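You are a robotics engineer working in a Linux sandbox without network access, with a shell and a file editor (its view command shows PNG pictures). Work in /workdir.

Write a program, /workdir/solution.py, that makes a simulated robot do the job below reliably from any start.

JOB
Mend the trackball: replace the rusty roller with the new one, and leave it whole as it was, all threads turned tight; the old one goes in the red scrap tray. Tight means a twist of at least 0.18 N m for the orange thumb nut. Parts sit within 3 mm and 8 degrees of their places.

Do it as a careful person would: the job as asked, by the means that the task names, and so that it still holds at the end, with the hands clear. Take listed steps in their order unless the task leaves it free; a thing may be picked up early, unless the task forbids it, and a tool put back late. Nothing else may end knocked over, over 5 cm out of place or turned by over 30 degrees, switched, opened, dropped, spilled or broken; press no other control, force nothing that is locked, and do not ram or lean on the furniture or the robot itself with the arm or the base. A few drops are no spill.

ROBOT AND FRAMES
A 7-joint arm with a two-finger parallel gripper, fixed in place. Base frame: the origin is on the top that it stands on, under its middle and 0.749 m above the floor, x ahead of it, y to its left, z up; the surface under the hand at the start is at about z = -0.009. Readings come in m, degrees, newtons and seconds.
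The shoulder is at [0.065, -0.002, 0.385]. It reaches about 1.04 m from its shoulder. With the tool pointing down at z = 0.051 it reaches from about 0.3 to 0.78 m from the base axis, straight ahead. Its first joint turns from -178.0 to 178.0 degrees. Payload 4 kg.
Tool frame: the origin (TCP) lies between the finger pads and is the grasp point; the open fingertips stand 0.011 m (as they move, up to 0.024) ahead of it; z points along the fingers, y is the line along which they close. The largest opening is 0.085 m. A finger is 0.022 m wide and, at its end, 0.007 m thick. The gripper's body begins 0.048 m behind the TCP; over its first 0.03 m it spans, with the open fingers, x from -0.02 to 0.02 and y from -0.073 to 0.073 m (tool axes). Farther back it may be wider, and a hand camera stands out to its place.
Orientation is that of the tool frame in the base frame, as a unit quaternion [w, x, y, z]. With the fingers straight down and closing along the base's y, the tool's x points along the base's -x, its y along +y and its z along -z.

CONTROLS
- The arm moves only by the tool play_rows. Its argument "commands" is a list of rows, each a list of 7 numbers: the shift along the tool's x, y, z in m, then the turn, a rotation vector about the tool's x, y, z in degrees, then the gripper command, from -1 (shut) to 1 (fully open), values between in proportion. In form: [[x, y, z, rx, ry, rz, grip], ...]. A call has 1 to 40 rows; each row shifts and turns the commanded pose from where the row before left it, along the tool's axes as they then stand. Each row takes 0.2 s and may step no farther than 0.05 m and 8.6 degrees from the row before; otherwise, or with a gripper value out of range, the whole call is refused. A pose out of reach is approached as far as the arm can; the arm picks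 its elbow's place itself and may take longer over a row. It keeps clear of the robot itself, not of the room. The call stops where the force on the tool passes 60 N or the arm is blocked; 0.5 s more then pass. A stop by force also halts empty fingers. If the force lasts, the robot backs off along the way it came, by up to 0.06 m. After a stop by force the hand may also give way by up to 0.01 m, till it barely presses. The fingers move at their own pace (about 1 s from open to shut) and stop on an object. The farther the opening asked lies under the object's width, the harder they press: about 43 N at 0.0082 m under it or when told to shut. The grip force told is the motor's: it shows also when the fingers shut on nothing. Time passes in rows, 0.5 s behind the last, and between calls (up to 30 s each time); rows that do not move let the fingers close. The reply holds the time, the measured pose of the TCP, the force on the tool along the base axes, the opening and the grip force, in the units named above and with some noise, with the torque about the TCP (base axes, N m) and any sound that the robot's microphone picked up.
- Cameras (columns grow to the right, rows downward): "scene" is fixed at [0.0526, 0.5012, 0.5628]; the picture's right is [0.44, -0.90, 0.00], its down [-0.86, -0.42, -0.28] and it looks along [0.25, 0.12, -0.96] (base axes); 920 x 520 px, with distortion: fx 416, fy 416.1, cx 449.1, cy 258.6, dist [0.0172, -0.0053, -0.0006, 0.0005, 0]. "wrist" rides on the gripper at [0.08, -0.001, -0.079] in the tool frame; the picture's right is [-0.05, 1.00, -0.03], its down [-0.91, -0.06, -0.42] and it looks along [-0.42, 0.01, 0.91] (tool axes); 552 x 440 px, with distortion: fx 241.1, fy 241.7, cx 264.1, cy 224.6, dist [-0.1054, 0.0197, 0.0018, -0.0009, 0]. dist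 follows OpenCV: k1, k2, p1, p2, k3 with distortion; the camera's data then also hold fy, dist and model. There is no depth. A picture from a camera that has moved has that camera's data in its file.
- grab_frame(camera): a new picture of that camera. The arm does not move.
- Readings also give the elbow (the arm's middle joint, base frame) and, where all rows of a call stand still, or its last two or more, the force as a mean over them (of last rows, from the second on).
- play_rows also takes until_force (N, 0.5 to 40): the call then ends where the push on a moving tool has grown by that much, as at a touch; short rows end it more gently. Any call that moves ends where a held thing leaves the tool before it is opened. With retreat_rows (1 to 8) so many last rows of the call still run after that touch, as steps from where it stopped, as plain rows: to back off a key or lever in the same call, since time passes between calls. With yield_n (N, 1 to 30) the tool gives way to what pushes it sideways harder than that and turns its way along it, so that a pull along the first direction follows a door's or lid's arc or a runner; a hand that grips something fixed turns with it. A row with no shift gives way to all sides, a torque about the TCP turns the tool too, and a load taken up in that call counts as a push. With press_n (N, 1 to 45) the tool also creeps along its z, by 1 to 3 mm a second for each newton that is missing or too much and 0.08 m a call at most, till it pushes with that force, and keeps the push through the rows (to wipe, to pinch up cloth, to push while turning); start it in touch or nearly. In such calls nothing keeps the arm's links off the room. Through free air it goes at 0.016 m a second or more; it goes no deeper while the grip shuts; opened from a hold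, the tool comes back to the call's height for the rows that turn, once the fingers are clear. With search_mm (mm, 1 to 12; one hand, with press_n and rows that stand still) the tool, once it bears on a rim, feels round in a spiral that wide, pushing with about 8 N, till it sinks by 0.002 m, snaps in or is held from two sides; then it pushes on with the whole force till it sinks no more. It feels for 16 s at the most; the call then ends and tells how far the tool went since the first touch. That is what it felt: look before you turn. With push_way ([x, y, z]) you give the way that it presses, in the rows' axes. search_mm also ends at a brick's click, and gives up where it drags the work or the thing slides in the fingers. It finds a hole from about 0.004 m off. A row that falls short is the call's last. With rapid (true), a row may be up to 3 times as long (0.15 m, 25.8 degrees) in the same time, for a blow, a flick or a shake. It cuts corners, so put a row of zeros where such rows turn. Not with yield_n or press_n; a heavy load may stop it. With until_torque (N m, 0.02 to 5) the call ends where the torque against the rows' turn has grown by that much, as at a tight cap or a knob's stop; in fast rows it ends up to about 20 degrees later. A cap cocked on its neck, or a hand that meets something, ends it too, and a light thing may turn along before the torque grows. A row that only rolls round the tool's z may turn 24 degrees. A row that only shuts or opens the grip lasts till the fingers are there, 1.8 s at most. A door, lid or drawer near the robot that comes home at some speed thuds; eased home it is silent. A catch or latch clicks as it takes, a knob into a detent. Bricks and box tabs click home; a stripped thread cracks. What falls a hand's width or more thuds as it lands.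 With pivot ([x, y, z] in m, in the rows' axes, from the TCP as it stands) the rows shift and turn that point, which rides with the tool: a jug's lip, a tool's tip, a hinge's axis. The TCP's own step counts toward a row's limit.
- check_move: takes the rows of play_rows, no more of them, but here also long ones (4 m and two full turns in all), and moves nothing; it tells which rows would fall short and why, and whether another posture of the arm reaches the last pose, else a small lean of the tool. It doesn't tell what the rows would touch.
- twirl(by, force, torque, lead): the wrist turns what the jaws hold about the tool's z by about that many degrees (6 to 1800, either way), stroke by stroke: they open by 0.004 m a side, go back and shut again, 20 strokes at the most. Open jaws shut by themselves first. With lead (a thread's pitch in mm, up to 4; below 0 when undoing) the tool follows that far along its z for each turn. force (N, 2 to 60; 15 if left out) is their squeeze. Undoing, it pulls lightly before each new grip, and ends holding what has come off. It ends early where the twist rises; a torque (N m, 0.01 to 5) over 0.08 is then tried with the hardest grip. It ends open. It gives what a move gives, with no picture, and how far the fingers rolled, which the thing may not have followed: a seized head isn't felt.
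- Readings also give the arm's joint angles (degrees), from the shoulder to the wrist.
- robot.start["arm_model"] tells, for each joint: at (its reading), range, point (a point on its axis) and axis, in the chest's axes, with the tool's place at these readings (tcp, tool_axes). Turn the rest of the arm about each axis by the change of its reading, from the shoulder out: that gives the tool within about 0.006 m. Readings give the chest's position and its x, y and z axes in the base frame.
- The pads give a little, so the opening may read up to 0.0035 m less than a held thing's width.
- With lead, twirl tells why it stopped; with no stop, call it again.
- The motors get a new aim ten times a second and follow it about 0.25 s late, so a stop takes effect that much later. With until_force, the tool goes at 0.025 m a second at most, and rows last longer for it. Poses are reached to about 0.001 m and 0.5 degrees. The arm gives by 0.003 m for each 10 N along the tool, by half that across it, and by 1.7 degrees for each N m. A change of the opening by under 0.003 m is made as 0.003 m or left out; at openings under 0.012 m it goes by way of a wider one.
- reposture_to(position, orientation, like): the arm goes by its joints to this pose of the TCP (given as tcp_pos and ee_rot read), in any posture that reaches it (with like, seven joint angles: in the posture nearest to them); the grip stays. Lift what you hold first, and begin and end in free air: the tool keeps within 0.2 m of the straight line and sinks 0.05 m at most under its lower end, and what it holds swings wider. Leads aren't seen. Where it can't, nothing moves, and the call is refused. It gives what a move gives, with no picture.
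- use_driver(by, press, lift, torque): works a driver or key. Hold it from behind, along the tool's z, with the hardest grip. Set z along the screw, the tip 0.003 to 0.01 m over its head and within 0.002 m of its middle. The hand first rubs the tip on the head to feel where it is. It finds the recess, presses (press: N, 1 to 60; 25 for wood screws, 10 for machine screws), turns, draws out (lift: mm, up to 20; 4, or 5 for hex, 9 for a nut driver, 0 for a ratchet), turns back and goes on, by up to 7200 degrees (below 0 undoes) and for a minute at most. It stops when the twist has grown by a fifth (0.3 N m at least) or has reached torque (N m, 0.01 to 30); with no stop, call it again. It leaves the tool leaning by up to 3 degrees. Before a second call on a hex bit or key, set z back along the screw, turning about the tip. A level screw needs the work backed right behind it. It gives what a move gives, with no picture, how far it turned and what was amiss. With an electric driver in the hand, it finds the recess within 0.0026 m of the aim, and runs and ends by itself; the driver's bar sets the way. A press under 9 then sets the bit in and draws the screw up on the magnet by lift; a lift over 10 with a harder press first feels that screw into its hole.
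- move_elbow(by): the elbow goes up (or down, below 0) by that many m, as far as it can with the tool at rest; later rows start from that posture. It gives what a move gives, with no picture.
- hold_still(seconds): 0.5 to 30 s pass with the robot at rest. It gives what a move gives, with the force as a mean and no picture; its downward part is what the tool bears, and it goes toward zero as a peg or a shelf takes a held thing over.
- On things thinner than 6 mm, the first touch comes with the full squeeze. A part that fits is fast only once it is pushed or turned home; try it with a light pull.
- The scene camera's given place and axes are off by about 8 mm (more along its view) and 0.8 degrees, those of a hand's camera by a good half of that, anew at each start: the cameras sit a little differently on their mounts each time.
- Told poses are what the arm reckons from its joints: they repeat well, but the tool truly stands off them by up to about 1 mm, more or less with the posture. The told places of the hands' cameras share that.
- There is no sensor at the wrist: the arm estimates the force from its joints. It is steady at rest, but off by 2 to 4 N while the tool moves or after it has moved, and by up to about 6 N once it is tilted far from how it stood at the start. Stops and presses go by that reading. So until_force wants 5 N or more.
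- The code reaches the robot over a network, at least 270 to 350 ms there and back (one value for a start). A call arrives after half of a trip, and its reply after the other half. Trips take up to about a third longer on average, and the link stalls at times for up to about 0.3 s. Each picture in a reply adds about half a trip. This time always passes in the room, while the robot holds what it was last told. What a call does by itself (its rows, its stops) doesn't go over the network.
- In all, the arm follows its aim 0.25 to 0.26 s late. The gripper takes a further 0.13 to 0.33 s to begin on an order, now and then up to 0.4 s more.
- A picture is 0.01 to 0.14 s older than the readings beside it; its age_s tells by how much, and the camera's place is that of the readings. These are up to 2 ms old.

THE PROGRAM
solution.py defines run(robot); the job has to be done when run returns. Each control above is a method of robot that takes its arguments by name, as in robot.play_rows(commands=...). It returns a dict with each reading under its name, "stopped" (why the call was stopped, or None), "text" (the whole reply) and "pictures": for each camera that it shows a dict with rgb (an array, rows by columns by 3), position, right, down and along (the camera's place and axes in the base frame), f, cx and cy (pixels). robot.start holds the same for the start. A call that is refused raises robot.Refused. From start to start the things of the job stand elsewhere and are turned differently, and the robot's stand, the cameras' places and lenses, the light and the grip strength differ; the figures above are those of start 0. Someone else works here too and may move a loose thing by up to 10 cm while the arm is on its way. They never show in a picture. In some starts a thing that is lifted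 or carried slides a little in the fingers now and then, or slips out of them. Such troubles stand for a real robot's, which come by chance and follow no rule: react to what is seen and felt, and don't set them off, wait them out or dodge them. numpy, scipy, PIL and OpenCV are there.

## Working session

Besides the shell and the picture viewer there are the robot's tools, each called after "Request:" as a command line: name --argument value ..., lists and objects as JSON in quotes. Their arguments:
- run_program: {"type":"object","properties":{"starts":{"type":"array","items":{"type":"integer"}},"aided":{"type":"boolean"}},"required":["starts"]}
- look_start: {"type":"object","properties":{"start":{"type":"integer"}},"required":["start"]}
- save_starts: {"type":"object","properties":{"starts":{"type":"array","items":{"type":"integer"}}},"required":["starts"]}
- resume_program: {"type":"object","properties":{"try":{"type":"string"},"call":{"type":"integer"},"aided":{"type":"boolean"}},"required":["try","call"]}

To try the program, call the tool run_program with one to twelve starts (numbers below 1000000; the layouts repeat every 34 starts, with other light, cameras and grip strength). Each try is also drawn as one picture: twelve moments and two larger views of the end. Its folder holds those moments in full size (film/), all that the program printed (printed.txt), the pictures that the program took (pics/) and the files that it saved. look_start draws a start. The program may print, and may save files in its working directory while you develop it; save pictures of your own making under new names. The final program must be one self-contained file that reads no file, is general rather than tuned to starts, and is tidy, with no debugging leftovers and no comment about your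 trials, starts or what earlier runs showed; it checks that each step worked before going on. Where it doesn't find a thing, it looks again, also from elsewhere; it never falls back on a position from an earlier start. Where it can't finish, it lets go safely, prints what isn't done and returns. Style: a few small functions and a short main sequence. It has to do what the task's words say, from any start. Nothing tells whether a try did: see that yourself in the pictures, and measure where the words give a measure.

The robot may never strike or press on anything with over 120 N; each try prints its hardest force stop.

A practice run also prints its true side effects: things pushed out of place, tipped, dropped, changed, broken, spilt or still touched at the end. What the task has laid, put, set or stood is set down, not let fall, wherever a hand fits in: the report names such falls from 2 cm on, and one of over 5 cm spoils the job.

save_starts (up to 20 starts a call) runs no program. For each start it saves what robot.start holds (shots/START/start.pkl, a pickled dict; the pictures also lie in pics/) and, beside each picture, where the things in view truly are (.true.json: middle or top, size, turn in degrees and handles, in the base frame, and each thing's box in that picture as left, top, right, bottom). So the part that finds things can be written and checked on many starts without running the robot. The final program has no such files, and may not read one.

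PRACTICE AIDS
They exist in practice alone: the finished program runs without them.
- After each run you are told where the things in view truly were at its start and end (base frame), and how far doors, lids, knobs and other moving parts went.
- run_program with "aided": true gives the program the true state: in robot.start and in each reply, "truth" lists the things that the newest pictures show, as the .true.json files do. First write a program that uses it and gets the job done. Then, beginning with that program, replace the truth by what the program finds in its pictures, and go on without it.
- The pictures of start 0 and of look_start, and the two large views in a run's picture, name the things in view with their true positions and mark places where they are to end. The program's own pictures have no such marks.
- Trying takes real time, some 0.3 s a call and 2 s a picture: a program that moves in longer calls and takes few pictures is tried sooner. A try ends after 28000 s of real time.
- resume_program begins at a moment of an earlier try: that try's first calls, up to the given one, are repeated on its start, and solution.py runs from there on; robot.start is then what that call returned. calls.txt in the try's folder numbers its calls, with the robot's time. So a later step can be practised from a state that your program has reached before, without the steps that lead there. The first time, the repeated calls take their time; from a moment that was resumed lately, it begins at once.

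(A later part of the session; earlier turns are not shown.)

```bash
cd /workdir && cat src/4_hand* src/5_bench*
```

```text
# ---------------------------------------------------------------- the hand

SHOULDER = np.array([60.0, 0.0, 385.0])
WRIST = (0, 0, -309.5)
REACH = (260, 718)
WIDE = 85
SURVEY_HEIGHT = 330


def upright(position, yaw):
    """A tool pose with the fingers straight down."""
    return frame(position, (0, 0, yaw)) @ frame(turn=(180, 0, 0))


def azimuth(pose):
    return bearing(pose[:3, 3] - SHOULDER)


def roll_of(tool):
    """The wrist's turn from its middle, where the camera is on the side away from the arm."""
    return wrap(bearing(tool[:3, 0]) - azimuth(tool))


def in_reach(tool):
    wrist = apply(tool, WRIST) - SHOULDER
    return norm(wrist[:2]) > REACH[0] and norm(wrist) < REACH[1]


def lean_of(tool):
    return norm(turn_between(tool[:3, 2], -UP))


def swing_of(tool):
    """How far a leaning tool takes the arm to the side, where the room has not been seen."""
    return abs(wrap(azimuth(tool @ frame(WRIST)) - azimuth(tool)))


def over(pose, roll=0, offset=(0, 0, 0)):
    """An upright tool pose at a place, with the wrist turned by roll."""
    return upright(pose[:3, 3], azimuth(pose) + roll) @ frame(offset)


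def leaning(tool):
    """A pose leant toward or away from the arm by as little as brings it into reach."""
    axis = spin(azimuth(tool))[:3, 1]
    for angle in sorted(range(-45, 46), key=abs):
        pose = turned(tool, angle * axis, tool[:3, 3])
        if in_reach(pose):
            return pose
    raise Trouble("a place is out of reach")


def off_plate(points):
    """How far points are from the robot's plate."""
    return (abs(points - PLATE.mean(0)) - np.ptp(PLATE, axis=0) / 2).max(-1)


def backed_out(tool):
    """A tool pose, drawn back along its axis if it is under the robot's plate."""
    under = off_plate(tool[:3, 3] + 60 * UP) < 25
    return tool @ frame((0, 0, -120 * under))


def fingertip(width):
    """How far the fingertips stand ahead of the TCP."""
    return np.sqrt(57.15 ** 2 - (width / 2 - 5.4) ** 2) - 33


def fingers(width):
    """Solids that enclose the fingers, in the tool frame."""
    tip, face = fingertip(width), width / 2
    pad = np.r_[box((-12, 12), (face, face + 9), [tip]),
                box((-12, 12), (face, face + 16), [tip - 38])]
    links = np.r_[box((-19, 19), (face + 5, face + 33), [tip - 39]),
                  box((-20, 20), (4, 72), [-55])]
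    return [solid * [1, side, 1] for solid in (pad, links) for side in (-1, 1)]


def hand_points(width):
    """Points all through the fingers, the gripper, the wrist and the camera, in the tool frame."""
    solids = fingers(width) + [box((-38, 38), (-50, 50), (-150, -75)),
                               box((-60, 60), (-60, 60), (-380, -150)),
                               box((55, 110), (-28, 28), (-150, -62))]
    u = np.linspace((1, 0), (0, 1), 7)
    return np.vstack([np.kron(np.kron(u, u), u) @ corners for corners in solids])


def line(start, end, step=40):
    shift, turn = end[:3, 3] - start[:3, 3], turn_of(end @ inv(start))
    count = int(max(norm(shift) / step, norm(turn) / 8)) + 1
    return [shifted(turned(start, turn * share, start[:3, 3]), shift * share)
            for share in np.arange(1, count + 1) / count]


class Hand:
    """The robot's controls, in terms of tool poses."""

    def __init__(self, robot):
        self.robot = robot
        self.opening = WIDE
        self.camera_error = np.eye(4)
        self.cruise = 155
        self.heard = ""
        self.read(robot.start)

    def read(self, reply):
        self.reply = reply
        self.pose = frame(np.multiply(reply["tcp_pos"], 1000))
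        self.pose[:3, :3] = Rotation.from_quat(np.roll(reply["ee_rot"], -1)).as_matrix()
        self.width = reply["gripper_width"] * 1000
        self.force = np.array(reply.get("mean force", reply["wrist_force"]))
        self.twist = reply["wrist_torque"][2]
        self.heard += "".join(text for text in reply["text"].splitlines() if "heard" in text)
        last_joint = reply["joint angles"][6]
        self.roll = last_joint + wrap(roll_of(self.pose) - last_joint)

    def rows(self, poses):
        steps = [inv(a) @ b for a, b in zip([self.pose] + poses, poses)]
        grip = 2 * self.opening / WIDE - 1
        return np.round([[*step[:3, 3] / 1000, *turn_of(step), grip] for step in steps], 6).tolist()

    def play(self, rows, **options):
        """Gives the reason if the robot stopped early."""
        for first in range(0, len(rows), 40):
            try:
                self.read(self.robot.play_rows(commands=rows[first:first + 40], **options))
            except self.robot.Refused as refusal:
                raise Trouble(f"a move was refused ({refusal})") from refusal
            if self.reply["stopped"]:
                break
        return self.reply["stopped"]

    def follow(self, poses, **options):
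        return self.play(self.rows(poses), **options)

    def go(self, poses, **options):
        """Go through poses in free air and come to rest."""
        stop = self.follow(poses + poses[-1:], **options)
        if stop:
            raise Trouble(f"a move ended early ({stop})")

    def settle(self, goal, within):
        """Go warily to a pose close to the work, and correct what the arm misses it by."""
        self.go(line(self.pose, goal), until_force=15)
        if norm((self.pose - goal)[:3, 3]) > 15:
            raise Trouble("the arm can't get there")
        for _ in range(3):
            if apart(self.pose, goal) > within:
                self.go([goal])

    def above(self, tool, height=None):
        return raised(tool, (height or self.cruise) - tool[2, 3])

    def rise(self):
        if self.pose[2, 3] < self.cruise - 3:
            clear = backed_out(self.pose)
            self.go(line(self.pose, clear) + line(clear, self.above(clear)))

    def travel(self, tool, height=None):
        """Go to a pose high over tool, rolling the way round that the wrist allows."""
        clear, goal = backed_out(self.pose), leaning(self.above(tool, height))
        top = max(clear[2, 3], goal[2, 3])
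        start, end = leaning(self.above(clear, top)), leaning(self.above(goal, top))
        roll = self.roll - roll_of(goal)
        count = abs(roll) / 8 + len(line(start, end @ spin(-roll)))
        level = line(start, end @ spin(-roll), (apart(start, end) + 1e-9) / count)
        level = [pose @ spin(roll * (i + 1) / len(level)) for i, pose in enumerate(level)]
        self.go(line(self.pose, clear) + line(clear, start) + level + line(end, goal))

    def feel(self, goal, force=7, step=2):
        """Move slowly toward goal. True if the tool met something on the way."""
        if self.follow(line(self.pose, goal, step), until_force=force):
            return True
        short = self.pose[2, 3] - goal[2, 3]
        if abs(short) > 2:
            self.spring(short)
        return abs(short) > 2

    def stand(self, rows=3, **options):
        return self.follow([self.pose] * rows, **options)

    def set_fingers(self, opening):
        if opening != self.opening:
            self.opening = opening
            self.stand(1)

    def spring(self, by):
        """Shift the arm's aim up or down. If the fingers hold something fixed, the arm flexes."""
        self.follow([raised(self.pose, by)])

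    def tug(self, by, **options):
        """Pull up. True if what the fingers hold came along freely."""
        goal = raised(self.pose, by)
        self.follow([goal] * 3, **options)
        return goal[2, 3] - self.pose[2, 3] < 1.8

    def rolling(self, roll, step=23):
        """The poses on the way to a turn of the wrist."""
        count = int(abs(self.roll - roll) / step) + 1
        return [self.pose @ spin((self.roll - roll) * (i + 1) / count) for i in range(count)]

    def regrip(self, roll, opening):
        """Let go, turn the wrist and grip again."""
        self.opening = opening
        rows = self.rows([self.pose] + self.rolling(roll))
        self.opening = 0
        if self.play(rows + self.rows([self.pose])):
            raise Trouble("the wrist could not turn")

    def look(self):
        picture = self.robot.grab_frame(camera="wrist")["pictures"]["wrist"]
        in_the_way = [apply(self.pose, solid) for solid in fingers(self.width)]
        return View(picture, self.camera_error).hide(in_the_way)

    def overview(self):
        return View(self.robot.grab_frame(camera="scene")["pictures"]["scene"])


# ---------------------------------------------------------------- finding, taking and putting

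STILL = [frame()]
EITHER_WAY = [spin(0), spin(180)]
ANY_YAW = [spin(yaw) for yaw in range(0, 360, 15)]
ANY_SIDE_UP = [frame(turn=(angle, 0, 0)) for angle in range(-30, 31, 10)]
MARGINS = (0, 3, 7)


@dataclass(eq=False)
class Thing:
    name: str
    shape: list
    period: int                 # the turn after which it looks the same
    rests: list = None          # the ways it can lie
    width: float = 0            # between the fingers
    grips: list = None          # poses of the fingertips, in its own frame
    top: tuple = None           # where to feel how high it stands
    loosen: callable = None     # what frees it from its seat
    glimpse: list = ()          # all that shows of it on the trackball's dark base
    pose: np.ndarray = None     # where it was last seen or put
    seat: np.ndarray = None     # its place, in the frame of the trackball's base
    spot: np.ndarray = None     # where it waits on the table
    seated: bool = False
    astray: bool = False        # it has fallen, or wasn't where it was expected
    askew: bool = False         # it may lie awkwardly, and so sit awkwardly in the fingers

    @property
    def opening(self):
        return self.width + 13

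    @property
    def kind(self):
        return self.name.split()[-1]

    @property
    def looks(self):
        """The shapes to look for, each with how much it is doubted."""
        return [(shape, doubt) for shape, doubt in ((self.shape, 0), (self.glimpse, 0.25)) if shape]

    @property
    def toppled(self):
        return self.pose[2, 2] < 0.8

    def hull(self, pose, margin=1.0):
        corners = corners_of(self.shape)
        return apply(pose, (corners - corners.mean(0)) * margin + corners.mean(0))

    def tools(self, pose):
        return [at_fingertips(pose @ grip, self.width) for grip in self.grips]

    def guesses(self, pose):
        return all_yaws(pose, self.period if abs(pose[2, 2]) > 0.9 else 360)


def grips_at(point, depth, turns):
    """Grips that close along y on a point of a part, for each of its like turns."""
    pitches = -62, -52, -42, *range(-24, 25, 4), 42, 52, 62
    return [turn @ upright(point, yaw) @ frame(turn=(0, pitch, 0)) @ frame((0, 0, depth))
            for turn in turns for yaw in (0, 180) for pitch in pitches]


def at_fingertips(grip, width):
    return grip @ frame((0, 0, -fingertip(width)))


class Bench:
    """What is known of the things on the table, and the ways to find and move them."""

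    def __init__(self, hand):
        self.hand = hand
        self.table, self.scale = -5.0, 1.0
        self.base = Thing("trackball", CLOSED, 180)
        self.scrap_tray = Thing("scrap tray", SCRAP_TRAY, 90)
        self.spares_tray = Thing("spares tray", SPARES_TRAY, 180)
        self.leaflet = []
        self.snags = []     # what the fingers have met on their way to a part
        self.parts = []
        self.held = self.grasp = self.chart = None

    def sized(self, pose):
        return shifted(pose, pose[:3, 3] * (self.scale - 1))

    def below(self, pose, height=0):
        return frame((*pose[:2, 3], self.table + height))

    def add_part(self, model, seat=None):
        part = replace(model, shape=scaled(model.shape, self.scale), width=model.width * self.scale,
                       glimpse=scaled(model.glimpse, self.scale),
                       rests=[self.sized(rest) for rest in model.rests],
                       grips=[self.sized(grip) for grip in model.grips])
        if seat is not None:
            part.seat, part.seated = self.sized(seat), True
            part.pose = self.base.pose @ part.seat
        self.parts.append(part)
        return part

    def note(self, thing, pose):
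        for part in self.parts:
            if part.seated and thing is self.base:
                part.pose = pose @ part.seat
                if apart(pose, thing.pose) > 20:
                    part.spot = None
        thing.pose, thing.astray = pose, False

    # Finding

    def all(self, kind):
        return [part for part in self.parts if part.kind == kind]

    def twins(self, thing):
        return [part for part in self.all(thing.kind) if part is not thing]

    def look_for(self, thing):
        """A picture in which what the hand holds, and what could be taken for thing, is hidden."""
        hidden = [twin.hull(twin.pose, 1.2) for twin in self.twins(thing)]
        if self.held:
            hidden.append(self.held.hull(self.hand.pose @ self.grasp))
        return self.hand.look().hide(hidden)

    def wide_views(self, thing, near):
        """Pictures from high up, first over near and then from either side of it."""
        reach = np.clip(apart(near, frame(SHOULDER)), 400, 560)
        for turn, roll in ((0, 90), (0, -90), (0, 0), (25, 90), (-25, -90)):
            place = frame(SHOULDER, (0, 0, azimuth(near) + turn)) @ frame((reach, 0, 0))
            self.hand.travel(over(place, roll, (-40, 0, 0)), SURVEY_HEIGHT)
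            yield self.look_for(thing)

    def seek(self, thing, shape, views):
        """Find a large thing and its size roughly, anywhere in reach."""
        anywhere = thing.guesses(self.below(frame(SHOULDER)))
        for view in chain(views, self.wide_views(thing, self.hand.pose)):
            contrast, guess = search(view, shape, anywhere, 900)[0]
            if contrast > 0.3 and view.shows(apply(guess, corners_of(shape))).mean() > 0.7:
                shapes = [scaled(shape, size) for size in np.arange(0.88, 1.11, 0.025)]
                fits = [(sized, fit([view], sized, guess)) for sized in shapes]
                thing.shape, thing.pose = max(fits, key=lambda found: view.support(*found))
                DBG('seek', thing, view, thing.pose, round(float(contrast), 2), round(view.support(thing.shape, thing.pose), 2), round(corners_of(thing.shape)[:, 0].max() * 2))
                return
        raise Trouble(f"the {thing.name} is nowhere to be seen")

    def accept(self, thing, pose, support):
        """Note a thing's measured pose if the pictures bear it out."""
        sure = support > (0.5 if thing in self.parts else 0.4)
        if sure and all(apart(pose, twin.pose) > 12 for twin in self.twins(thing)):
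            self.note(thing, pose)
            return True
        return False

    def spot(self, thing, view, radius=130):
        """Measure a thing in a picture, at or near its last place. True if it is there."""
        guesses = thing.guesses(thing.pose)
        found = [locate(view, thing.shape, guesses, within) for within in (55, radius)]
        pose, support = max(found, key=lambda candidate: candidate[1])
        DBG('spot', thing, view, pose, round(float(support), 2))
        return self.accept(thing, pose, support)

    def candidates(self, part, shape, view, place, radius):
        """(pose, support) for each face and height that a part may lie on."""
        for rest, height in product(part.rests, (0, 14, 28, 46, 62)):
            guess = self.below(place, height) @ spin(bearing(part.pose[:, 0])) @ rest
            yield locate(view, shape, part.guesses(guess), radius, max(5 // len(part.rests), 2))

    def inspect(self, part, place):
        """See from two sides whether a part lies near a place, and how."""
        views = []
        for roll in (75, -75):
            self.hand.travel(over(place, roll, (-15, 0, 0)))
            views.append(self.look_for(part))
        for shape, doubt in part.looks:
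            candidates = chain(*[self.candidates(part, shape, view, place, 70) for view in views])
            found = []
            for (guess, _), tilt in product(candidates, (0, 20)):
                roll = 0 if part.kind == "roller" else tilt
                axes = frame(guess[:3, 3], bearing(guess[:, 0]) * UP)
                pose = fit(views, shape, guess, (4, 4, 8, roll, tilt, 8), axes=axes)
                support = np.mean([view.support(shape, pose) for view in views]) - doubt
                found.append((support - 0.1 * (tilt > 0) - 0.1 * (pose[2, 2] > 0.8), support, pose))
            _, support, pose = max(found, key=lambda candidate: candidate[0])
            DBG('inspect', part, views[1], pose, round(support, 2), 'up', pose[2, :3].round(2))
            if self.accept(part, pose, support):
                part.askew = True
                return True
        return False

    def hunt(self, part):
        """Find a part that has gone astray: pick likely places from high up and inspect them."""
        ruled_out = [corners for _, corners in self.leaflet]
        for view in self.wide_views(part, part.pose):
            for radius in (150, 400):
                view.keep(self.chart.workplace).hide(ruled_out)
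                found = [(self.chart.allows(pose) * support - doubt, pose)
                         for shape, doubt in part.looks
                         for pose, support in self.candidates(part, shape, view, part.pose, radius)]
                support, pose = max(found, key=lambda candidate: candidate[0])
                DBG('hunt', part, view, pose, round(float(support), 2))
                if support > 0.35:
                    if self.inspect(part, pose):
                        return
                    ruled_out.append(part.hull(pose))
        raise Trouble(f"the {part.name} is nowhere to be seen")

    def find(self, thing, vantage):
        """Measure a thing from over the tool pose that vantage() gives for where it is."""
        views = self.wide_views(thing, thing.pose)
        for _ in range(6):
            if thing.astray and thing in self.parts:
                return self.hunt(thing)
            if thing.astray and not any(self.spot(thing, view, 300) for view in views):
                break
            before = thing.pose
            self.hand.travel(vantage())
            view = self.look_for(thing)
            thing.astray = not self.spot(thing, view)
            if not thing.astray and apart(thing.pose, before) < 15:
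                return view
        raise Trouble(f"the {thing.name} is nowhere to be seen")

    # Planning

    def plan_spots(self, parts, views):
        """Choose places on the table for these parts to wait at."""
        footprint = apply(self.base.pose, corners_of(BASE) * self.scale * [1, 1, 0])
        chart = self.chart = Chart(views, footprint)
        if len(chart.leaflet):
            self.leaflet = [("grey", np.r_[chart.leaflet, chart.leaflet + 120 * UP])]
        for part in parts:
            taken = [other.hull(other.spot) for other in self.parts if other.spot is not None]
            part.spot = chart.spot_for(part.shape, taken + [footprint])

    def skyline(self, centre, without):
        """Maps of how high things stand round centre, one for each of the margins."""
        solids = STAND + self.leaflet + self.snags
        solids += posed(scaled(BASE + POSTS, self.scale), self.base.pose)
        for tray in self.scrap_tray, self.spares_tray:
            solids += posed(rim_of(tray.shape), tray.pose)
        for part in self.parts:
            if part.pose is not without.pose:
                solids += posed(part.shape, part.pose)
        heights = np.full((801, 801), self.table - 3, np.float32)
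        for _, corners in upward(solids):
            paint(heights, (corners - centre)[:, :2] + 400, corners[:, 2].max())
        discs = [cv2.getStructuringElement(cv2.MORPH_ELLIPSE, (2 * m + 1,) * 2) for m in MARGINS]
        return [cv2.dilate(heights, disc) for disc in discs]

    def bothers(self, part, tools):
        """How far tool poses at a part are from being upright, roomy and easy on the arm."""
        centre = tools[0][:3, 3]
        maps, points = self.skyline(centre, part), hand_points(part.opening)

        def bother(tool):
            if not in_reach(tool) or lean_of(tool) > 75:
                return np.inf
            where = apply(tool, points)
            column, row = np.clip((where - centre)[:, :2] + 400.5, 0, 800).astype(int).T
            gaps = off_plate(where)
            hits = [(heights[row, column] > where[:, 2]).sum() + 100 * (gaps < margin + 5).sum()
                    for heights, margin in zip(maps, MARGINS)]
            cramp = np.dot(np.power(hits, 0.2), (60, 20, 4))
            swing = 6 * max(swing_of(tool) - 22, 0)
            return cramp + swing + lean_of(tool) + (roll_of(tool) / 90) ** 2

        return np.array([bother(tool) for tool in tools])

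    def handiest(self, part, tools):
        bothers = self.bothers(part, tools)
        if np.isinf(bothers.min()):
            raise Trouble(f"the {part.name} is out of reach")
        DBG('handiest', part.name, round(bothers.min()), 'lean', round(lean_of(tools[bothers.argmin()])), 'roll', round(roll_of(tools[bothers.argmin()])))
        return tools[bothers.argmin()]

    def grip_for(self, part):
        tools = part.tools(part.pose)
        if part.seated or not part.askew:
            tools = [tool for tool in tools if lean_of(tool) < 40]
        elif self.snags and part.kind == "roller":
            tools += [shifted(tool, by * part.pose[:3, 0]) for tool in tools for by in (-12, 9)]
        return self.handiest(part, tools)

    def tool_for(self, goals):
        """The handiest tool pose that puts the held part at one of the goals."""
        return self.handiest(self.held, [goal @ inv(self.grasp) for goal in goals])

    # Handling

    def reach_for(self, part):
        """Bring the open hand over a part, wherever it now is."""
        self.hand.rise()
        self.hand.set_fingers(max(part.opening, 60))
        self.find(self.base if part.seated else part,
                  lambda: over(part.pose) if part.toppled else self.grip_for(part))
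        if part.astray:     # it may lie beside its seat
            self.inspect(part, part.pose)

    def take(self, part, tool):
        """Close the fingers on a part."""
        hand = self.hand
        hand.opening = part.opening
        hand.travel(backed_out(tool))
        top = apply(inv(tool), part.hull(part.pose))[:, 2].min()
        part.astray = True
        hand.settle(tool @ frame((0, 0, top - fingertip(part.width) - 6)), 0.7)
        hand.feel(tool, 12, 3)
        if hand.pose[2, 3] - tool[2, 3] > 5:
            self.snags += [("dark", apply(hand.pose, pad[:4])) for pad in fingers(part.opening)[:2]]
            raise Trouble(f"something is in the way at the {part.name}")
        hand.set_fingers(0)
        for nudge in (2, -4):
            if 2 < hand.width - part.width < 7:     # the fingers have caught its holder
                hand.set_fingers(part.opening)
                hand.follow([hand.pose @ frame((nudge, 0, 0))])
                hand.set_fingers(0)
        if abs(hand.width - part.width) > 2.5:
            hand.set_fingers(part.opening)
            raise Trouble(f"the fingers missed the {part.name}")
        self.held, self.snags, part.astray = part, [], False
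        self.grasp = frame((inv(hand.pose) @ tool)[:3, 3] * [1, 0, 1]) @ inv(tool) @ part.pose

    def check_grasp(self):
        """See whether the part is still in the fingers, and whether it has slid there."""
        hand, part = self.hand, self.held
        if hand.width < part.width - 4:
            raise Trouble(f"the {part.name} slipped in the fingers")
        view, shape = hand.look(), posed(part.shape, self.grasp)
        play = (2, 0.5, 2, 2, 3, 1) if np.ptp(corners_of(part.shape)) > 100 else (0, 0, 1, 0, 0, 0)
        poses = [fit([view], shape, raised(hand.pose, by), play, (5, 2), hand.pose)
                 for by in range(-9, 7, 3)]
        pose = max(poses, key=lambda pose: view.support(shape, pose))
        DBG('grasp', part, view, pose @ self.grasp, (inv(hand.pose) @ pose)[:3, 3].round(1), turn_of(inv(hand.pose) @ pose).round(1), round(view.support(shape, hand.pose), 2), round(view.support(shape, pose), 2), hand.pose @ self.grasp)
        if view.support(shape, pose) > view.support(shape, hand.pose) + 0.25:
            self.grasp = inv(hand.pose) @ pose @ self.grasp

    def lower(self, tool, depth, force=7, within=0.7):
        """Feel down the last depth to a tool pose. Gives by how much the tool stopped short."""
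        self.hand.settle(raised(tool, depth), within)
        if not self.hand.feel(raised(tool, -12), force):
            raise Trouble(f"the {self.held.name} met nothing to rest on")
        DBG('lower', self.held.name, (self.hand.pose - tool)[:3, 3].round(1))
        return self.hand.pose[2, 3] - tool[2, 3]

    def release(self):
        hand, part, self.held = self.hand, self.held, None
        part.pose = hand.pose @ self.grasp
        hand.set_fingers(max(hand.width + 13, part.opening))
        hand.go(line(hand.pose, hand.pose @ frame((0, 0, -25)), 15))

    def set_down(self, goals):
        part, goal = self.held, self.tool_for(goals) @ self.grasp
        self.hand.travel(goal @ inv(self.grasp))
        self.check_grasp()
        if self.lower(goal @ inv(self.grasp), 32, within=2) > 9:
            part.spot = None
            raise Trouble(f"something lies where the {part.name} was to be set down")
        self.hand.spring(-1.5)
        self.release()
        part.pose, part.askew = goal, False

    def spot_of(self, part):
        """Where a part can wait. The ball waits in the cover's hole, where it can't roll away."""
        if part.kind == "ball":
            cover, = self.all("cover")
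            self.find(cover, lambda: over(cover.pose, 0, (-70, 0, 0)))
            return cover.pose
        if part.spot is None:
            self.plan_spots([part], islice(self.wide_views(part, self.base.pose), 2))
        return part.spot

    def park(self):
        part = self.held
        spot = self.spot_of(part)
        turns = EITHER_WAY if part.kind == "cover" else ANY_YAW
        self.set_down([spot @ turn @ part.rests[0] for turn in turns])
```

```bash
cd /workdir && cat src/6_job*; cat dev/build.sh dev/tail.py dev/faults.py dev/fault_list.py
```

```text
# ---------------------------------------------------------------- the steps of the job

STROKE = 120        # a stroke on a nut turns the wrist this far to either side
THREAD = 5.5        # how far a nut runs down its stud
PUSH = 14           # the arm is sprung down by this much, so that the trackball doesn't turn along
TIGHT = 0.22        # N m
RIPPLE = 0.18       # N m: how far a single reading of the twist may be off


def survey(bench):
    """Measure the trackball, the table's height and the hand's camera. Gives the high pictures."""
    hand, base = bench.hand, bench.base
    side = np.copysign(90, hand.roll)

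    def look(roll, offset, height=None):
        hand.opening = WIDE
        hand.travel(over(base.pose, roll, offset), height)
        return hand.look()

    bench.seek(base, CLOSED, [hand.overview()])
    views = [look(side, (-40, 0, 0), SURVEY_HEIGHT)]
    bench.seek(base, CLOSED, views)
    views += [look(side, (-40, 60, 0)), look(side, (-10, -60, 0)),
              look(0, (-40, 0, 0)), look(-side, (0, 0, 0))]
    lid, height = posed(COVER, frame((0, 0, -4))), NUT_SEATS[0][2, 3]
    pose, scale, error = calibrate(views, lid, raised(base.pose, height), 1, np.eye(4))

    bare_spot = apply(pose, (48 * scale, 38 * scale, 0))
    touch = at_fingertips(upright(bare_spot, bearing(hand.pose[:, 0])), 0)
    hand.set_fingers(0)
    hand.travel(touch)
    hand.go(line(hand.pose, raised(touch, 18)))
    if not hand.feel(raised(touch, -18), 8, 1.5):
        raise Trouble("the cover was not felt")
    pose[2, 3] = hand.pose[2, 3] - fingertip(0)
    hand.rise()
    views.append(look(-side, (-40, 0, 0), SURVEY_HEIGHT))

    pose, scale, error = calibrate(views, lid, pose, scale, error)
    DBG('survey', pose[:3, 3].round(1), round(scale, 3), error[:3, 3].round(1), turn_of(error).round(2), [round(view.support(scaled(lid, scale), pose), 2) for view in views])
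    if min(view.support(scaled(lid, scale), pose) for view in views) < 0.4:
        raise Trouble("the pictures of the trackball don't agree")
    base.pose, base.shape = raised(pose, -height * scale), scaled(CLOSED[:-1], scale)
    bench.table, bench.scale = base.pose[2, 3], scale
    hand.camera_error, hand.cruise = error, bench.table + 150
    return views[0], views[-1]


def unscrew(bench, nut):
    hand = bench.hand
    hand.regrip(-STROKE, nut.opening)
    hand.spring(-PUSH)
    hand.follow(hand.rolling(60 - STROKE, 6))
    hand.follow(hand.rolling(STROKE))
    hand.spring(PUSH)
    for stroke in range(1, 20):
        hand.regrip(-STROKE, nut.opening)
        hand.follow(hand.rolling(STROKE))
        if stroke >= 8:
            start = hand.pose
            if hand.tug(3.2) and not hand.feel(raised(start, 16), 10, 3):
                bench.grasp = frame((0, 0, -THREAD)) @ bench.grasp
                return
            hand.spring(-3.2)
    raise Trouble("a thumb nut does not come off")


def unplug(bench, sensor):
    hand = bench.hand
    for pull in (10, 15, 20):
        if hand.tug(pull):
            return
        hand.go(line(hand.pose, raised(hand.pose, -pull), 3))
    raise Trouble(f"the {sensor.name} does not come out")


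def across(part, axis):
    """The part with grips from all round that close along one of its axes."""
    low, high = corners_of(part.shape).min(0), corners_of(part.shape).max(0)
    points = np.array([(high[2] - 6) * UP, high[2] / 2 * UP])[:1 + (axis == 1)]
    points[:, axis] = (low + high)[axis] / 2
    turn = turn_between((0, 1, 0), np.eye(3)[axis])
    grips = [frame(point, turn) @ frame(turn=(0, pitch, 0)) @ frame((0, 0, 3)) @ way
             for point in points for pitch in range(0, 360, 10) for way in EITHER_WAY]
    return replace(part, width=(high - low)[axis], grips=grips)


def stand_up(bench, part):
    """Take a part that has toppled and set it down upright, or so that it can be stood up next."""
    spot, ways = bench.spot_of(part), [across(part, axis) for axis in range(3)]
    poses = [spot @ yaw @ rest for rest in part.rests for yaw in ANY_YAW[::2]] + [part.pose]
    bothers = np.hstack([bench.bothers(way, sum(map(way.tools, poses), [])).reshape(len(poses), -1)
                         for way in ways])
    proper = np.array([pose[2, 2] > 0.8 for pose in poses])
    later = np.where(proper, 0, 50 + (bothers + bothers[proper].min(0)).min(1))
    total = 1.2 * bothers[-1] + bothers[:-1] + later[:-1, None]
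    goal, grip = np.unravel_index(total.argmin(), total.shape)
    way, tool = [(way, tool) for way in ways for tool in way.tools(part.pose)][grip]
    DBG('stand_up', total.min().round(), later[goal].round(), poses[goal][2, :3].round(1))
    bench.take(way, bench.handiest(way, [tool]))
    bench.set_down([poses[goal]])
    part.pose, part.askew = way.pose, way.toppled


def lift_out(bench, part):
    """Get a part into the fingers, from its seat or from wherever it lies."""
    hand = bench.hand
    bench.reach_for(part)
    for _ in range(4):
        if part.toppled:
            stand_up(bench, part)
            bench.reach_for(part)
    off_seat = norm((bench.base.pose @ part.seat - part.pose)[:3, 3])
    part.seated = off_seat < 4 and not part.toppled
    tool = bench.grip_for(part)
    if part.seated and part.kind == "nut":
        tool = raised(tool, THREAD)     # the fingers have to pass over the cover's ring
    bench.take(part, tool)
    if part.seated and part.loosen:
        part.loosen(bench, part)
    part.seated, unladen = False, hand.force[2]
    hand.go(line(hand.pose, raised(hand.pose, 15), 4))
    if hand.force[2] < unladen - 7.5:
        hand.go(line(hand.pose, raised(hand.pose, -15), 4))
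        bench.release()
        part.astray = True
        raise Trouble(f"something heavy came up with the {part.name}")


def take_off(bench, part):
    lift_out(bench, part)
    bench.park()


def look_inside(bench):
    """Tell the open base's front from its back."""
    base, before = bench.base, bench.base.pose
    base.shape, base.period = scaled(BASE, bench.scale), 360
    bench.find(base, lambda: over(base.pose, 0, (-40, 0, 0)))
    if base.pose[:3, 0] @ before[:3, 0] < 0:
        for part in bench.parts:
            part.seat = spin(180) @ part.seat


def rusty_seat(bench):
    """Which of the two seats holds the rusty roller."""
    base = bench.base
    barrels = [apply(seat, box(range(-10, 11), range(-4, 5), [6])) for seat in ROLLER_SEATS]
    for roll in (0, 90, -90):
        view = bench.find(base, lambda: over(base.pose, roll, (-40, 0, 0)))
        rgb, _ = view.sample(view.project(apply(base.pose, np.multiply(barrels, bench.scale))))
        rust = tone(rgb, "rust").mean(1)
        DBG('rust', rust.round(2))
        if abs(rust[0] - rust[1]) > 0.2:
            return rust.argmax()
    raise Trouble("neither roller looks rusty")


def scrap(bench, roller):
    tray = bench.scrap_tray

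    def goals():
        places = [frame((x, y, 4 + 12.7 * bench.scale)) for x, y in product((-20, 0, 20), repeat=2)]
        return [tray.pose @ place @ yaw @ side
                for place, yaw, side in product(places, ANY_YAW[::2], ANY_SIDE_UP)]

    lift_out(bench, roller)
    bench.find(tray, lambda: bench.tool_for(goals()))
    bench.set_down(goals())
    bench.find(tray, lambda: bench.hand.pose)
    if apart(roller.pose, tray.pose) > 45:
        raise Trouble("the rusty roller missed the scrap tray")


def bring(bench, part, turns=STILL):
    """Bring a part over its seat. Gives the tool pose that seats it, and a picture of the seat."""
    def tool():
        return bench.tool_for([bench.base.pose @ part.seat @ turn for turn in turns])

    went_in_badly = part.seated
    lift_out(bench, part)
    if went_in_badly or part.askew:     # begin afresh from the table
        bench.park()
        lift_out(bench, part)
    overhang = bench.grasp[1, 3]
    view = bench.find(bench.base, lambda: tool() @ frame((-0.5 * abs(overhang), 1.5 * overhang, 0)))
    bench.hand.travel(tool())
    bench.check_grasp()
    return tool(), view


def check_seat(bench, part, forces=()):
    """Feel with shut fingers that a part is down in its seat; with forces, press till it snaps."""
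    hand = bench.hand
    part.pose, part.seated = bench.base.pose @ part.seat, True
    top = part.pose @ bench.sized(upright(part.top, 0))
    home = bench.handiest(part, [at_fingertips(top @ turn, 0) for turn in ANY_YAW[::6]])
    hand.rise()
    hand.set_fingers(0)
    hand.travel(home)
    hand.settle(raised(home, 16), 1.5)
    hand.feel(raised(home, -6), 8)
    DBG('touch', part.name, (hand.pose - home)[:3, 3].round(1))
    for force in forces:
        if "snap" not in hand.heard:
            hand.stand(8, press_n=force, yield_n=2)
            DBG('press', force, (hand.pose - home)[:3, 3].round(1))
    if forces and "snap" not in hand.heard:
        hand.spring(-2.5)
    if abs(hand.pose[2, 3] - home[2, 3]) > 1.8:
        raise Trouble(f"the {part.name} is not down in its seat")
    hand.rise()


def put_in(bench, part, depth, turns=STILL):
    tool, _ = bring(bench, part, turns)
    nudges = (0, 0), (1.6, 0), (-1.6, 0), (0, 1.4), (0, -1.4), (3.2, 0), (-3.2, 0)
    for nudge in nudges:
        nudged = shifted(tool, (tool @ bench.grasp)[:3, :2] @ nudge)
        if bench.lower(nudged, depth, within=0.5) < 2.7:
            bench.release()
            return check_seat(bench, part)
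    raise Trouble(f"the {part.name} does not go into its place")


def enter(bench, tool, force, rim):
    """Lower the held part onto its peg or into its socket, and feel round if it stops rim high."""
    hand = bench.hand
    if bench.lower(tool, 16, force, 0.3) > rim:
        hand.stand(5, press_n=force, search_mm=3)
        DBG('searched', (hand.pose - tool)[:3, 3].round(1))
        if hand.pose[2, 3] - tool[2, 3] > rim:
            raise Trouble(f"the {bench.held.name} does not go into its place")


def plug_in(bench, sensor):
    tool, _ = bring(bench, sensor)
    bench.hand.heard = ""
    enter(bench, tool, 9, 4.5)
    bench.release()
    check_seat(bench, sensor, (20, 35, 45))


def tighten(hand, nut, height, run_on):
    """Turn a nut on, slowly at the end, and let go. Gives the twist that it withstood."""
    hand.spring(height - hand.pose[2, 3])
    hand.go(hand.rolling(STROKE))
    idle, twists = hand.twist, []
    hand.set_fingers(0)
    hand.spring(-PUSH)
    spare = 0.28 - max(hand.twist - idle, 0)
    if run_on and spare > 0.1 and hand.follow(hand.rolling(20 - STROKE, 12), until_torque=spare):
        hand.spring(-PUSH)
    while len(twists) < 6 and np.sum(np.subtract(twists, idle) > 0.45) < 2:
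        hand.follow(hand.rolling(hand.roll - 4))
        twists.append(hand.twist)
    DBG('push', hand.force, round(hand.pose[2, 3] - height, 1), round(hand.roll), idle, round(spare, 2))
    hand.spring(PUSH)
    hand.set_fingers(nut.opening)
    twists = np.subtract(twists, hand.twist)
    DBG('nip', round(max(twists[-4:].mean(), np.sort(twists)[-2] - RIPPLE), 2), np.round(twists, 2), hand.twist)
    return max(twists[-4:].mean(), np.sort(twists)[-2] - RIPPLE)


def screw_on(bench, nut):
    hand = bench.hand
    tool, view = bring(bench, nut, [spin(90), spin(-90)])
    seat = bench.base.pose @ nut.seat
    stud = fit([view], scaled(STUD_END, bench.scale), seat, (1, 1, 0, 0, 0, 0), (3, 2))
    DBG('stud', Thing('stud', scaled(STUD_END, bench.scale), 0), view, stud, (stud - seat)[:2, 3].round(1))
    enter(bench, shifted(tool, (stud - seat)[:3, 3] + THREAD * UP), 12, 3)
    nut.seated, nut.pose = True, seat
    hand.follow(hand.rolling(-STROKE, 12))
    hand.set_fingers(nut.opening)
    bench.held = None
    height = bench.grip_for(nut)[2, 3] + THREAD
    was_tight = False
    for _ in range(30):
        tight = tighten(hand, nut, height, run_on=not was_tight) > TIGHT
        if tight and was_tight:
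            bench.find(bench.base, lambda: over(bench.base.pose))
            return check_seat(bench, nut)
        was_tight = tight
    raise Trouble("a thumb nut does not get tight")


def free_hand(bench):
    """Get the hand empty and clear of the work."""
    hand, part = bench.hand, bench.held
    if part and (part.seated or hand.width < 3):
        if not part.seated:
            part.pose, part.astray = hand.pose @ bench.grasp, True
        bench.held = None
        hand.set_fingers(part.opening)
    hand.rise()
    if bench.held:
        bench.park()
        hand.rise()


def let_go(bench):
    """Set down what the hand holds, right below it if nothing better works, and get clear."""
    hand = bench.hand
    with suppress(Trouble):
        free_hand(bench)
    with suppress(Trouble):
        if bench.held:
            hand.feel(hand.above(hand.pose, bench.table + 10))
            bench.release()
        hand.rise()


def attempt(step, bench, *arguments):
    """Do a step, starting it afresh if it goes wrong."""
    for count in range(1, 8):
        try:
            DBG('STEP', step.__name__, *[a.name for a in arguments if isinstance(a, Thing)])
            free_hand(bench)
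            return step(bench, *arguments)
        except Trouble as trouble:
            print(f"{step.__name__}, try {count}: {trouble}")
            DBG('TROUBLE', trouble)
    raise Trouble(f"{step.__name__} keeps failing")


# ---------------------------------------------------------------- the job

THUMB_NUT = Thing("thumb nut", NUT, 0, NUT_RESTS, 24.6,
                  grips_at((0, 0, 7.7), 4.7, ANY_YAW[:12]), (0, 0, 15.4), unscrew)
THE_COVER = Thing("cover", COVER, 180, STILL, 8,
                  grips_at((0, 54.2, 12), 5, EITHER_WAY), (48, 38, 4))
THE_BALL = Thing("ball", BALL, 0, BALL_RESTS, 57.2,
                 grips_at((0, 0, 0), 8, ANY_YAW[:12]), (0, 0, 28.6))
A_SENSOR = Thing("sensor", SENSOR, 360, SENSOR_RESTS, 18,
                 grips_at((0, 0, 26), 7, STILL), (0, 0, 33.1), unplug)
A_ROLLER = Thing("new roller", GLEAM + ROLLER, 360, ROLLER_RESTS, 15.8,
                 grips_at((0, 0, 0), 7, ANY_SIDE_UP), (0, 0, 7.9), glimpse=GLEAM)
THE_RUSTY = replace(A_ROLLER, name="rusty roller", shape=ROLLER, glimpse=RUST)


def open_up(bench):
    views = attempt(survey, bench)
    attempt(Bench.seek, bench, bench.scrap_tray, SCRAP_TRAY, views)
    attempt(Bench.seek, bench, bench.spares_tray, SPARES_TRAY, views)
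    nuts = [bench.add_part(THUMB_NUT, seat) for seat in NUT_SEATS]
    cover = bench.add_part(THE_COVER, COVER_SEAT)
    bench.plan_spots([cover] + nuts, views)
    for part in nuts + [cover]:
        attempt(take_off, bench, part)
    attempt(look_inside, bench)
    for seat in SENSOR_SEATS:
        bench.add_part(A_SENSOR, seat)
    attempt(take_off, bench, bench.add_part(THE_BALL, BALL_SEAT))


def swap_roller(bench):
    worn = attempt(rusty_seat, bench)
    sensor = bench.all("sensor")[worn]
    rusty = bench.add_part(THE_RUSTY, ROLLER_SEATS[worn])
    for seat in ROLLER_SEATS[1 - worn], IDLER_SEAT:
        bench.add_part(A_ROLLER, seat)
    new = bench.add_part(A_ROLLER)
    new.seat, new.pose = rusty.seat, raised(bench.spares_tray.pose, 20 * bench.scale)
    attempt(Bench.reach_for, bench, new)    # once seen, it can't be mistaken for the old one
    attempt(Bench.spot_of, bench, sensor)
    attempt(take_off, bench, sensor)
    attempt(scrap, bench, rusty)
    attempt(put_in, bench, new, 18, ANY_SIDE_UP)
    attempt(plug_in, bench, sensor)


def close_up(bench):
    attempt(put_in, bench, *bench.all("ball"), 14, ANY_YAW)
    attempt(put_in, bench, *bench.all("cover"), 26)
    bench.base.shape, bench.base.period = scaled(CLOSED[:-1], bench.scale), 180
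    for nut in bench.all("nut"):
        attempt(screw_on, bench, nut)


def run(robot):
    bench = Bench(Hand(robot))
    to_do = {"open the trackball": open_up,
             "swap the roller": swap_roller,
             "close the trackball": close_up}
    try:
        for name, stage in list(to_do.items()):
            stage(bench)
            del to_do[name]
    except Trouble as trouble:
        let_go(bench)
        print(f"Stopped, as {trouble}. Not done: {', '.join(to_do)}.")
#!/bin/bash
cd /workdir
if [ "$1" = final ]; then cat src/[0-9]*.py | grep -v '^ *DBG(' > solution.py
elif [ "$1" = faults ]; then cat src/[0-9]*.py dev/tail.py dev/faults.py dev/fault_list.py > solution.py
else cat src/[0-9]*.py dev/tail.py > solution.py; fi
python3 -m py_compile solution.py; python3 -m pyflakes solution.py 2>/dev/null; wc -l solution.py


# ---- development logging
import pickle as _pk, time as _tm
_run = run
class _Spy:
    def __init__(s, r): s.r = r; s.start = r.start; s.Refused = r.Refused; s.n = 0; s.log = []; s.f = open("log.txt", "w")
    def __getattr__(s, name):
        def call(**kw):
            import inspect
            who = '<'.join(f.function for f in inspect.stack(0)[1:7] if f.function not in ('follow', 'run', '<module>', 'go', 'stand'))
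            o = getattr(s.r, name)(**kw); s.n += 1
            s.log.append((name, kw, {k: ({c: {a: b for a, b in p.items() if a != 'rgb'} for c, p in v.items()} if k == 'pictures' else v) for k, v in o.items()}))
            opt = {k: v for k, v in kw.items() if k != 'commands'}
            if 'tcp_pos' in o:
                ex = [l[:90] for l in o['text'].split('\n') if not l.startswith(('chest', 'elbow', 'ee_rot', 'joint', 't:', 'tcp', 'wrist', 'mean', 'gr'))]
                print(s.n, 't%.0f' % o['t'], who, len(kw.get('commands', [])), opt or '', np.round(np.multiply(o['tcp_pos'], 1e3), 1).tolist(), 'F', o.get('mean force', o['wrist_force']), 'T', o['wrist_torque'][2], 'w%.1f' % (o['gripper_width'] * 1e3), 'j', [round(x) for x in o['joint angles']], *ex, file=s.f, flush=True)
            else:
                print(s.n, who, opt, file=s.f, flush=True)
            return o
        return call
def run(robot):
    global SPY
    SPY = _Spy(robot); t0 = _tm.time(); c0 = _tm.process_time()
    try: _run(SPY)
    except Exception as e:
        import traceback; print('CRASH', repr(e), [(f.name, f.lineno) for f in traceback.extract_tb(e.__traceback__)[-4:]])
    finally:
        _pk.dump((robot.start, SPY.log), open("log.pkl", "wb"))
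        print('calls', SPY.n, 'real %.0f' % (_tm.time() - t0), 'cpu %.0f' % (_tm.process_time() - c0))
def DBG(tag, *a):
    a = list(a); extra = ''
    if len(a) > 2 and isinstance(a[1], View):
        th, v, pose = a[:3]; a = [th.name] + a[3:]
        old = a.pop() if np.shape(a[-1]) == (4, 4) else None
        px = v.project(apply(pose, corners_of(th.shape))); c = (px.min(0) + px.max(0)) / 2; half = min(np.ptp(px, axis=0).max() / 2 + 18, 300); z = 150 / half; o = c - half
        im = np.clip(v.rgb[:, :, ::-1], 0, 255).astype(np.uint8).copy(); im[v.clear == 0] = im[v.clear == 0] * .8 + [0, 25, 0]
        im = cv2.warpAffine(im, np.array([[z, 0, -o[0] * z], [0, z, -o[1] * z]]), (300, 300), flags=cv2.INTER_CUBIC)
        for P, col in ((old, (255, 255, 255)), (pose, (255, 255, 0))):
            if P is not None:
                for _, k in th.shape:
                    for p in v.outline(apply(P, k))[1]: cv2.circle(im, tuple(int(x) for x in np.round((p - o) * z)), 1, col, -1)
        for e in v.edges(th.shape, pose, 2)[0]: cv2.circle(im, tuple(int(x) for x in np.round((e[3:5] - o) * z)), 1, (255, 0, 255), -1)
        cv2.imwrite('d%03d_%s_%s.png' % (SPY.n, tag, th.name.replace(' ', '')), im)
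        k = corners_of(ROLLER if 'roller' in th.name else th.shape); mid = apply(pose, (k.min(0) + k.max(0)) / 2)
        tr = [o for n, _, o in SPY.log if n == 'grab_frame'][-1].get('truth') or []
        tr = [t for t in tr if {'trackball': 'trackball base', 'ball': 'red ball'}.get(th.name, th.name) in t['name'] and 'centre' in t]
        extra = 'at %s y%.0f' % (mid.round(1).tolist(), bearing(pose[:, 0]))
        if tr:
            t = min(tr, key=lambda t: norm(np.multiply(t['centre'], 1e3) - mid))
            extra += ' err %s dy%.0f tilt%s' % ((mid - np.multiply(t['centre'], 1e3)).round(1).tolist(), wrap(bearing(pose[:, 0]) - t['yaw']), t.get('tilt'))
    print('  #', SPY.n, tag, *a, extra, file=SPY.f, flush=True)
np.set_printoptions(suppress=True, legacy='1.25') if np.__version__ >= '2' else np.set_printoptions(suppress=True)

# ---- fault injection
_init = Bench.__init__
def _binit(s, hand):
    global BENCH, FAULT
    _init(s, hand); BENCH = s; FAULT = None
Bench.__init__ = _binit
_travel = Hand.travel
def _ftravel(self, tool, height=None):
    global FAULT
    import inspect
    b = BENCH
    if b.held and apart(self.pose, tool) > 60:
        if FAULT is None: FAULT = dict(FAULTS[min(FAULTS, key=lambda k: norm(b.base.pose[:2, 3] - k))])
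        names = [f.function for f in inspect.stack(0)]
        key = b.held.name.split()[0] + (' in' if 'bring' in names else ' out')
        if key in FAULT and 'stand_up' not in names:
            _travel(self, shifted(self.pose, (tool - self.pose)[:3, 3] * FAULT.pop(key)))
            self.set_fingers(b.held.opening); self.set_fingers(0); self.stand(10)
            DBG('INJECT', key, [(np.round(np.multiply(t['centre'], 1e3)).tolist(), t['yaw'], t['tilt']) for t in self.reply.get('truth') or [] if b.held.name in t['name']])
            raise Trouble('injected ' + key)
    _travel(self, tool, height)
Hand.travel = _ftravel
_rusty = rusty_seat
def rusty_seat(bench):
    return 1 - _rusty(bench) if FAULT.get('B') else _rusty(bench)
FAULTS = {
 (104, 421): {'new in': .1, 'sensor in': .05},   # 9
 (313, 378): {'new in': .03, 'sensor in': .0},   # 33
 (331, 329): {'new in': .08, 'sensor in': .1, 'thumb in': .1},   # 1
 (193, 539): {'new in': .1, 'sensor in': .15, 'rusty out': .5},  # 12
 (467, 26): {'new in': .05, 'sensor in': .0, 'rusty out': .4},  # 14
 (81, -465): {'new in': .05, 'sensor in': .0, 'rusty out': .6},  # 2
 (548, 241): {'new in': .3, 'sensor in': .1, 'rusty out': .5},  # 4
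 (255, 552): {'new in': .1, 'sensor in': .0, 'thumb in': .3},  # 7
}
```

```bash
cd /workdir && grep -n -i "scrap\|Trouble\|again\|nowhere" runs/037_start2041/log.txt | cut -c1-200 | head -60; cat runs/037_start2041/printed.txt | cut -c1-200 | head -30; ls runs/037_start2041 | grep -i scrap
```

```text
23:  # 18 STEP seek scrap tray 
24:  # 18 seek scrap tray 0.43 0.2 113 at [398.6, 671.3, 7.1] y-18
235:  # 175 STEP scrap rusty roller 
240:179 look<look_for<find<reach_for<lift_out<scrap {'camera': 'wrist'}
246:183 t545 play<feel<take<lift_out<scrap 9 {'until_force': 12} [353.8, 347.9, 43.0] F [-0.5, 0.4, 0.7] T 0.05 w28.3 j [42, 53, -12, 104, 23, 25, 59]
248:185 t549 play<lift_out<scrap<attempt 5  [353.8, 347.8, 57.7] F [-0.5, 1.3, -1.8] T 0.03 w15.6 j [41, 52, -13, 105, 23, 26, 59]
251:187 look<look_for<find<scrap<attempt<swap_roller {'camera': 'wrist'}
252:  # 187 spot scrap tray 0.47 at [378.4, 714.2, 7.1] y-36 err [-3.6, 17.2, -1.9] dy-90 tilt0
255:189 look<look_for<find<scrap<attempt<swap_roller {'camera': 'wrist'}
256:  # 189 spot scrap tray 0.62 at [368.1, 692.9, 7.1] y-36 err [-13.9, -4.1, -1.9] dy-90 tilt0
259:191 look<look_for<find<scrap<attempt<swap_roller {'camera': 'wrist'}
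260:  # 191 spot scrap tray 0.48 at [378.7, 714.3, 7.1] y-36 err [-3.3, 17.3, -1.9] dy-90 tilt0
263:193 look<look_for<find<scrap<attempt<swap_roller {'camera': 'wrist'}
264:  # 193 spot scrap tray 0.62 at [368.1, 692.9, 7.1] y-36 err [-13.9, -4.1, -1.9] dy-90 tilt0
267:195 look<look_for<find<scrap<attempt<swap_roller {'camera': 'wrist'}
268:  # 195 spot scrap tray 0.5 at [378.6, 714.4, 7.1] y-36 err [-3.4, 17.4, -1.9] dy-90 tilt0
271:197 look<look_for<find<scrap<attempt<swap_roller {'camera': 'wrist'}
272:  # 197 spot scrap tray 0.62 at [368.0, 692.8, 7.1] y-36 err [-14.0, -4.2, -1.9] dy-90 tilt0
273:  # 197 TROUBLE the scrap tray is nowhere to be seen 
274:  # 197 STEP scrap rusty roller 
294:212 look<look_for<find<reach_for<lift_out<scrap {'camera': 'wrist'}
299:215 t642 play<feel<take<lift_out<scrap 10 {'until_force': 12} [344.1, 574.5, 19.8] F [-0.9, 1.4, -1.3] T 0.01 w29.3 j [63, 71, 0, 57, 0, 53, -4]
301:217 t646 play<lift_out<scrap<attempt 5  [344.2, 573.9, 35.0] F [-0.5, 0.2, -2.0] T -0.08 w15.6 j [63, 70, 0, 57, 0, 54, -4]
304:219 look<look_for<find<scrap<attempt<swap_roller {'camera': 'wrist'}
305:  # 219 spot scrap tray 0.61 at [367.8, 697.4, 7.1] y-36 err [-14.2, 0.4, -1.9] dy-90 tilt0
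308:221 look<check_grasp<set_down<scrap<attempt<swap_roller {'camera': 'wrist'}
311:223 t667 play<feel<lower<set_down<scrap 22 {'until_force': 7} [354.8, 681.1, 27.4] F [-1.4, 1.8, -0.1] T -0.01 w15.6 j [64, 83, -22, 29, 30, 65, 126] stopped in row 20: the force on the tool chang
313:224 t668 play<spring<set_down<scrap<attempt 1  [354.9, 681.0, 27.4] F [-1.6, 1.4, 1.4] T 0.0 w15.6 j [64, 83, -22, 29, 30, 65, 126]
315:226 t671 play<release<set_down<scrap 3  [350.7, 679.3, 50.8] F [0.5, 1.2, -2.3] T -0.07 w29.3 j [64, 80, -22, 32, 30, 66, 125]
317:228 look<look_for<find<scrap<attempt<swap_roller {'camera': 'wrist'}
318:  # 228 spot scrap tray 0.32 at [368.2, 696.9, 7.1] y-36 err [-13.8, -0.1, -1.9] dy-90 tilt0
320:230 look<look_for<wide_views<<genexpr><find<scrap {'camera': 'wrist'}
321:  # 230 spot scrap tray 0.32 at [369.1, 696.3, 7.1] y-36 err [-12.9, -0.7, -1.9] dy-90 tilt0
323:232 look<look_for<wide_views<<genexpr><find<scrap {'camera': 'wrist'}
324:  # 232 spot scrap tray 0.3 at [369.1, 697.0, 7.1] y-36 err [-12.9, 0.0, -1.9] dy-90 tilt0
326:234 look<look_for<wide_views<<genexpr><find<scrap {'camera': 'wrist'}
327:  # 234 spot scrap tray 0.72 at [385.0, 684.9, 7.1] y-36 err [3.0, -12.1, -1.9] dy-90 tilt0
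329:236 look<look_for<find<scrap<attempt<swap_roller {'camera': 'wrist'}
330:  # 236 spot scrap tray 0.07 at [380.9, 686.3, 7.1] y-35 err [-1.1, -10.7, -1.9] dy-89 tilt0
332:238 look<look_for<wide_views<<genexpr><find<scrap {'camera': 'wrist'}
333:  # 238 spot scrap tray 0.55 at [382.3, 711.1, 7.1] y-37
335:240 look<look_for<find<scrap<attempt<swap_roller {'camera': 'wrist'}
336:  # 240 spot scrap tray 0.26 at [383.3, 687.2, 7.1] y-37 err [1.3, -9.8, -1.9] dy-91 tilt0
339:243 look<look_for<wide_views<<genexpr><find<scrap {'camera': 'wrist'}
340:  # 243 spot scrap tray 0.82 at [387.9, 709.4, 7.1] y-36 err [5.9, 12.4, -1.9] dy-90 tilt0
342:245 look<look_for<find<scrap<attempt<swap_roller {'camera': 'wrist'}
343:  # 245 spot scrap tray 0.24 at [374.5, 698.9, 7.1] y-29 err [-7.5, 1.9, -1.9] dy-83 tilt0
344:  # 245 TROUBLE the scrap tray is nowhere to be seen 
345:  # 245 STEP scrap rusty roller 
349:248 look<look_for<find<reach_for<lift_out<scrap {'camera': 'wrist'}
355:252 t743 play<feel<take<lift_out<scrap 10 {'until_force': 12} [355.9, 680.4, 27.4] F [-0.4, 0.8, 0.7] T 0.11 w29.3 j [71, 82, 11, 29, -6, 64, -44]
357:254 t747 play<lift_out<scrap<attempt 5  [355.4, 680.9, 42.6] F [-1.6, -1.2, -2.0] T -0.07 w15.6 j [71, 80, 11, 29, -6, 65, -44]
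359:256 look<look_for<wide_views<<genexpr><find<scrap {'camera': 'wrist'}
360:  # 256 spot scrap tray 0.5 at [380.9, 713.8, 7.1] y-36 err [-1.1, 16.8, -1.9] dy-90 tilt0
363:258 look<look_for<find<scrap<attempt<swap_roller {'camera': 'wrist'}
364:  # 258 spot scrap tray 0.52 at [378.9, 713.5, 7.1] y-36 err [-3.1, 16.5, -1.9] dy-90 tilt0
367:260 look<check_grasp<set_down<scrap<attempt<swap_roller {'camera': 'wrist'}
370:262 t776 play<feel<lower<set_down<scrap 22 {'until_force': 7} [369.2, 694.0, 31.0] F [1.6, 0.4, -0.3] T 0.13 w15.6 j [62, 81, 0, 31, -10, 59, -5] stopped in row 22: the force on the tool changed b
372:263 t777 play<spring<set_down<scrap<attempt 1  [369.1, 694.2, 31.0] F [1.4, 0.1, 1.1] T 0.12 w15.6 j [62, 81, 0, 31, -10, 59, -5]
374:265 t780 play<release<set_down<scrap 3  [370.7, 688.3, 53.9] F [0.6, 0.9, 0.7] T -0.03 w28.3 j [62, 78, -1, 34, -10, 59, -4]
scrap, try 1: the scrap tray is nowhere to be seen
scrap, try 2: the scrap tray is nowhere to be seen
put_in, try 1: injected new in
put_in, try 2: something is in the way at the new roller
plug_in, try 1: injected sensor in
plug_in, try 2: a move ended early (stopped in row 20: the arm was blocked (hand on something outside); the commanded pose is now the measured one)
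plug_in, try 3: a move ended early (stopped in row 3: the arm was blocked (hand on something outside); the commanded pose is now the measured one)
plug_in, try 4: something lies where the sensor was to be set down
plug_in, try 5: the sensor does not go into its place
plug_in, try 6: the sensor is not down in its seat
plug_in, try 7: the fingers missed the sensor
Stopped, as plug_in keeps failing. Not done: swap the roller, close the trackball.
calls 496 real 1747 cpu 226
d018_seek_scraptray.png
d187_spot_scraptray.png
d189_spot_scraptray.png
d191_spot_scraptray.png
d193_spot_scraptray.png
d195_spot_scraptray.png
d197_spot_scraptray.png
d219_spot_scraptray.png
d228_spot_scraptray.png
d230_spot_scraptray.png
d232_spot_scraptray.png
d234_spot_scraptray.png
d236_spot_scraptray.png
d238_spot_scraptray.png
d240_spot_scraptray.png
d243_spot_scraptray.png
d245_spot_scraptray.png
d256_spot_scraptray.png
d258_spot_scraptray.png
d267_spot_scraptray.png
```

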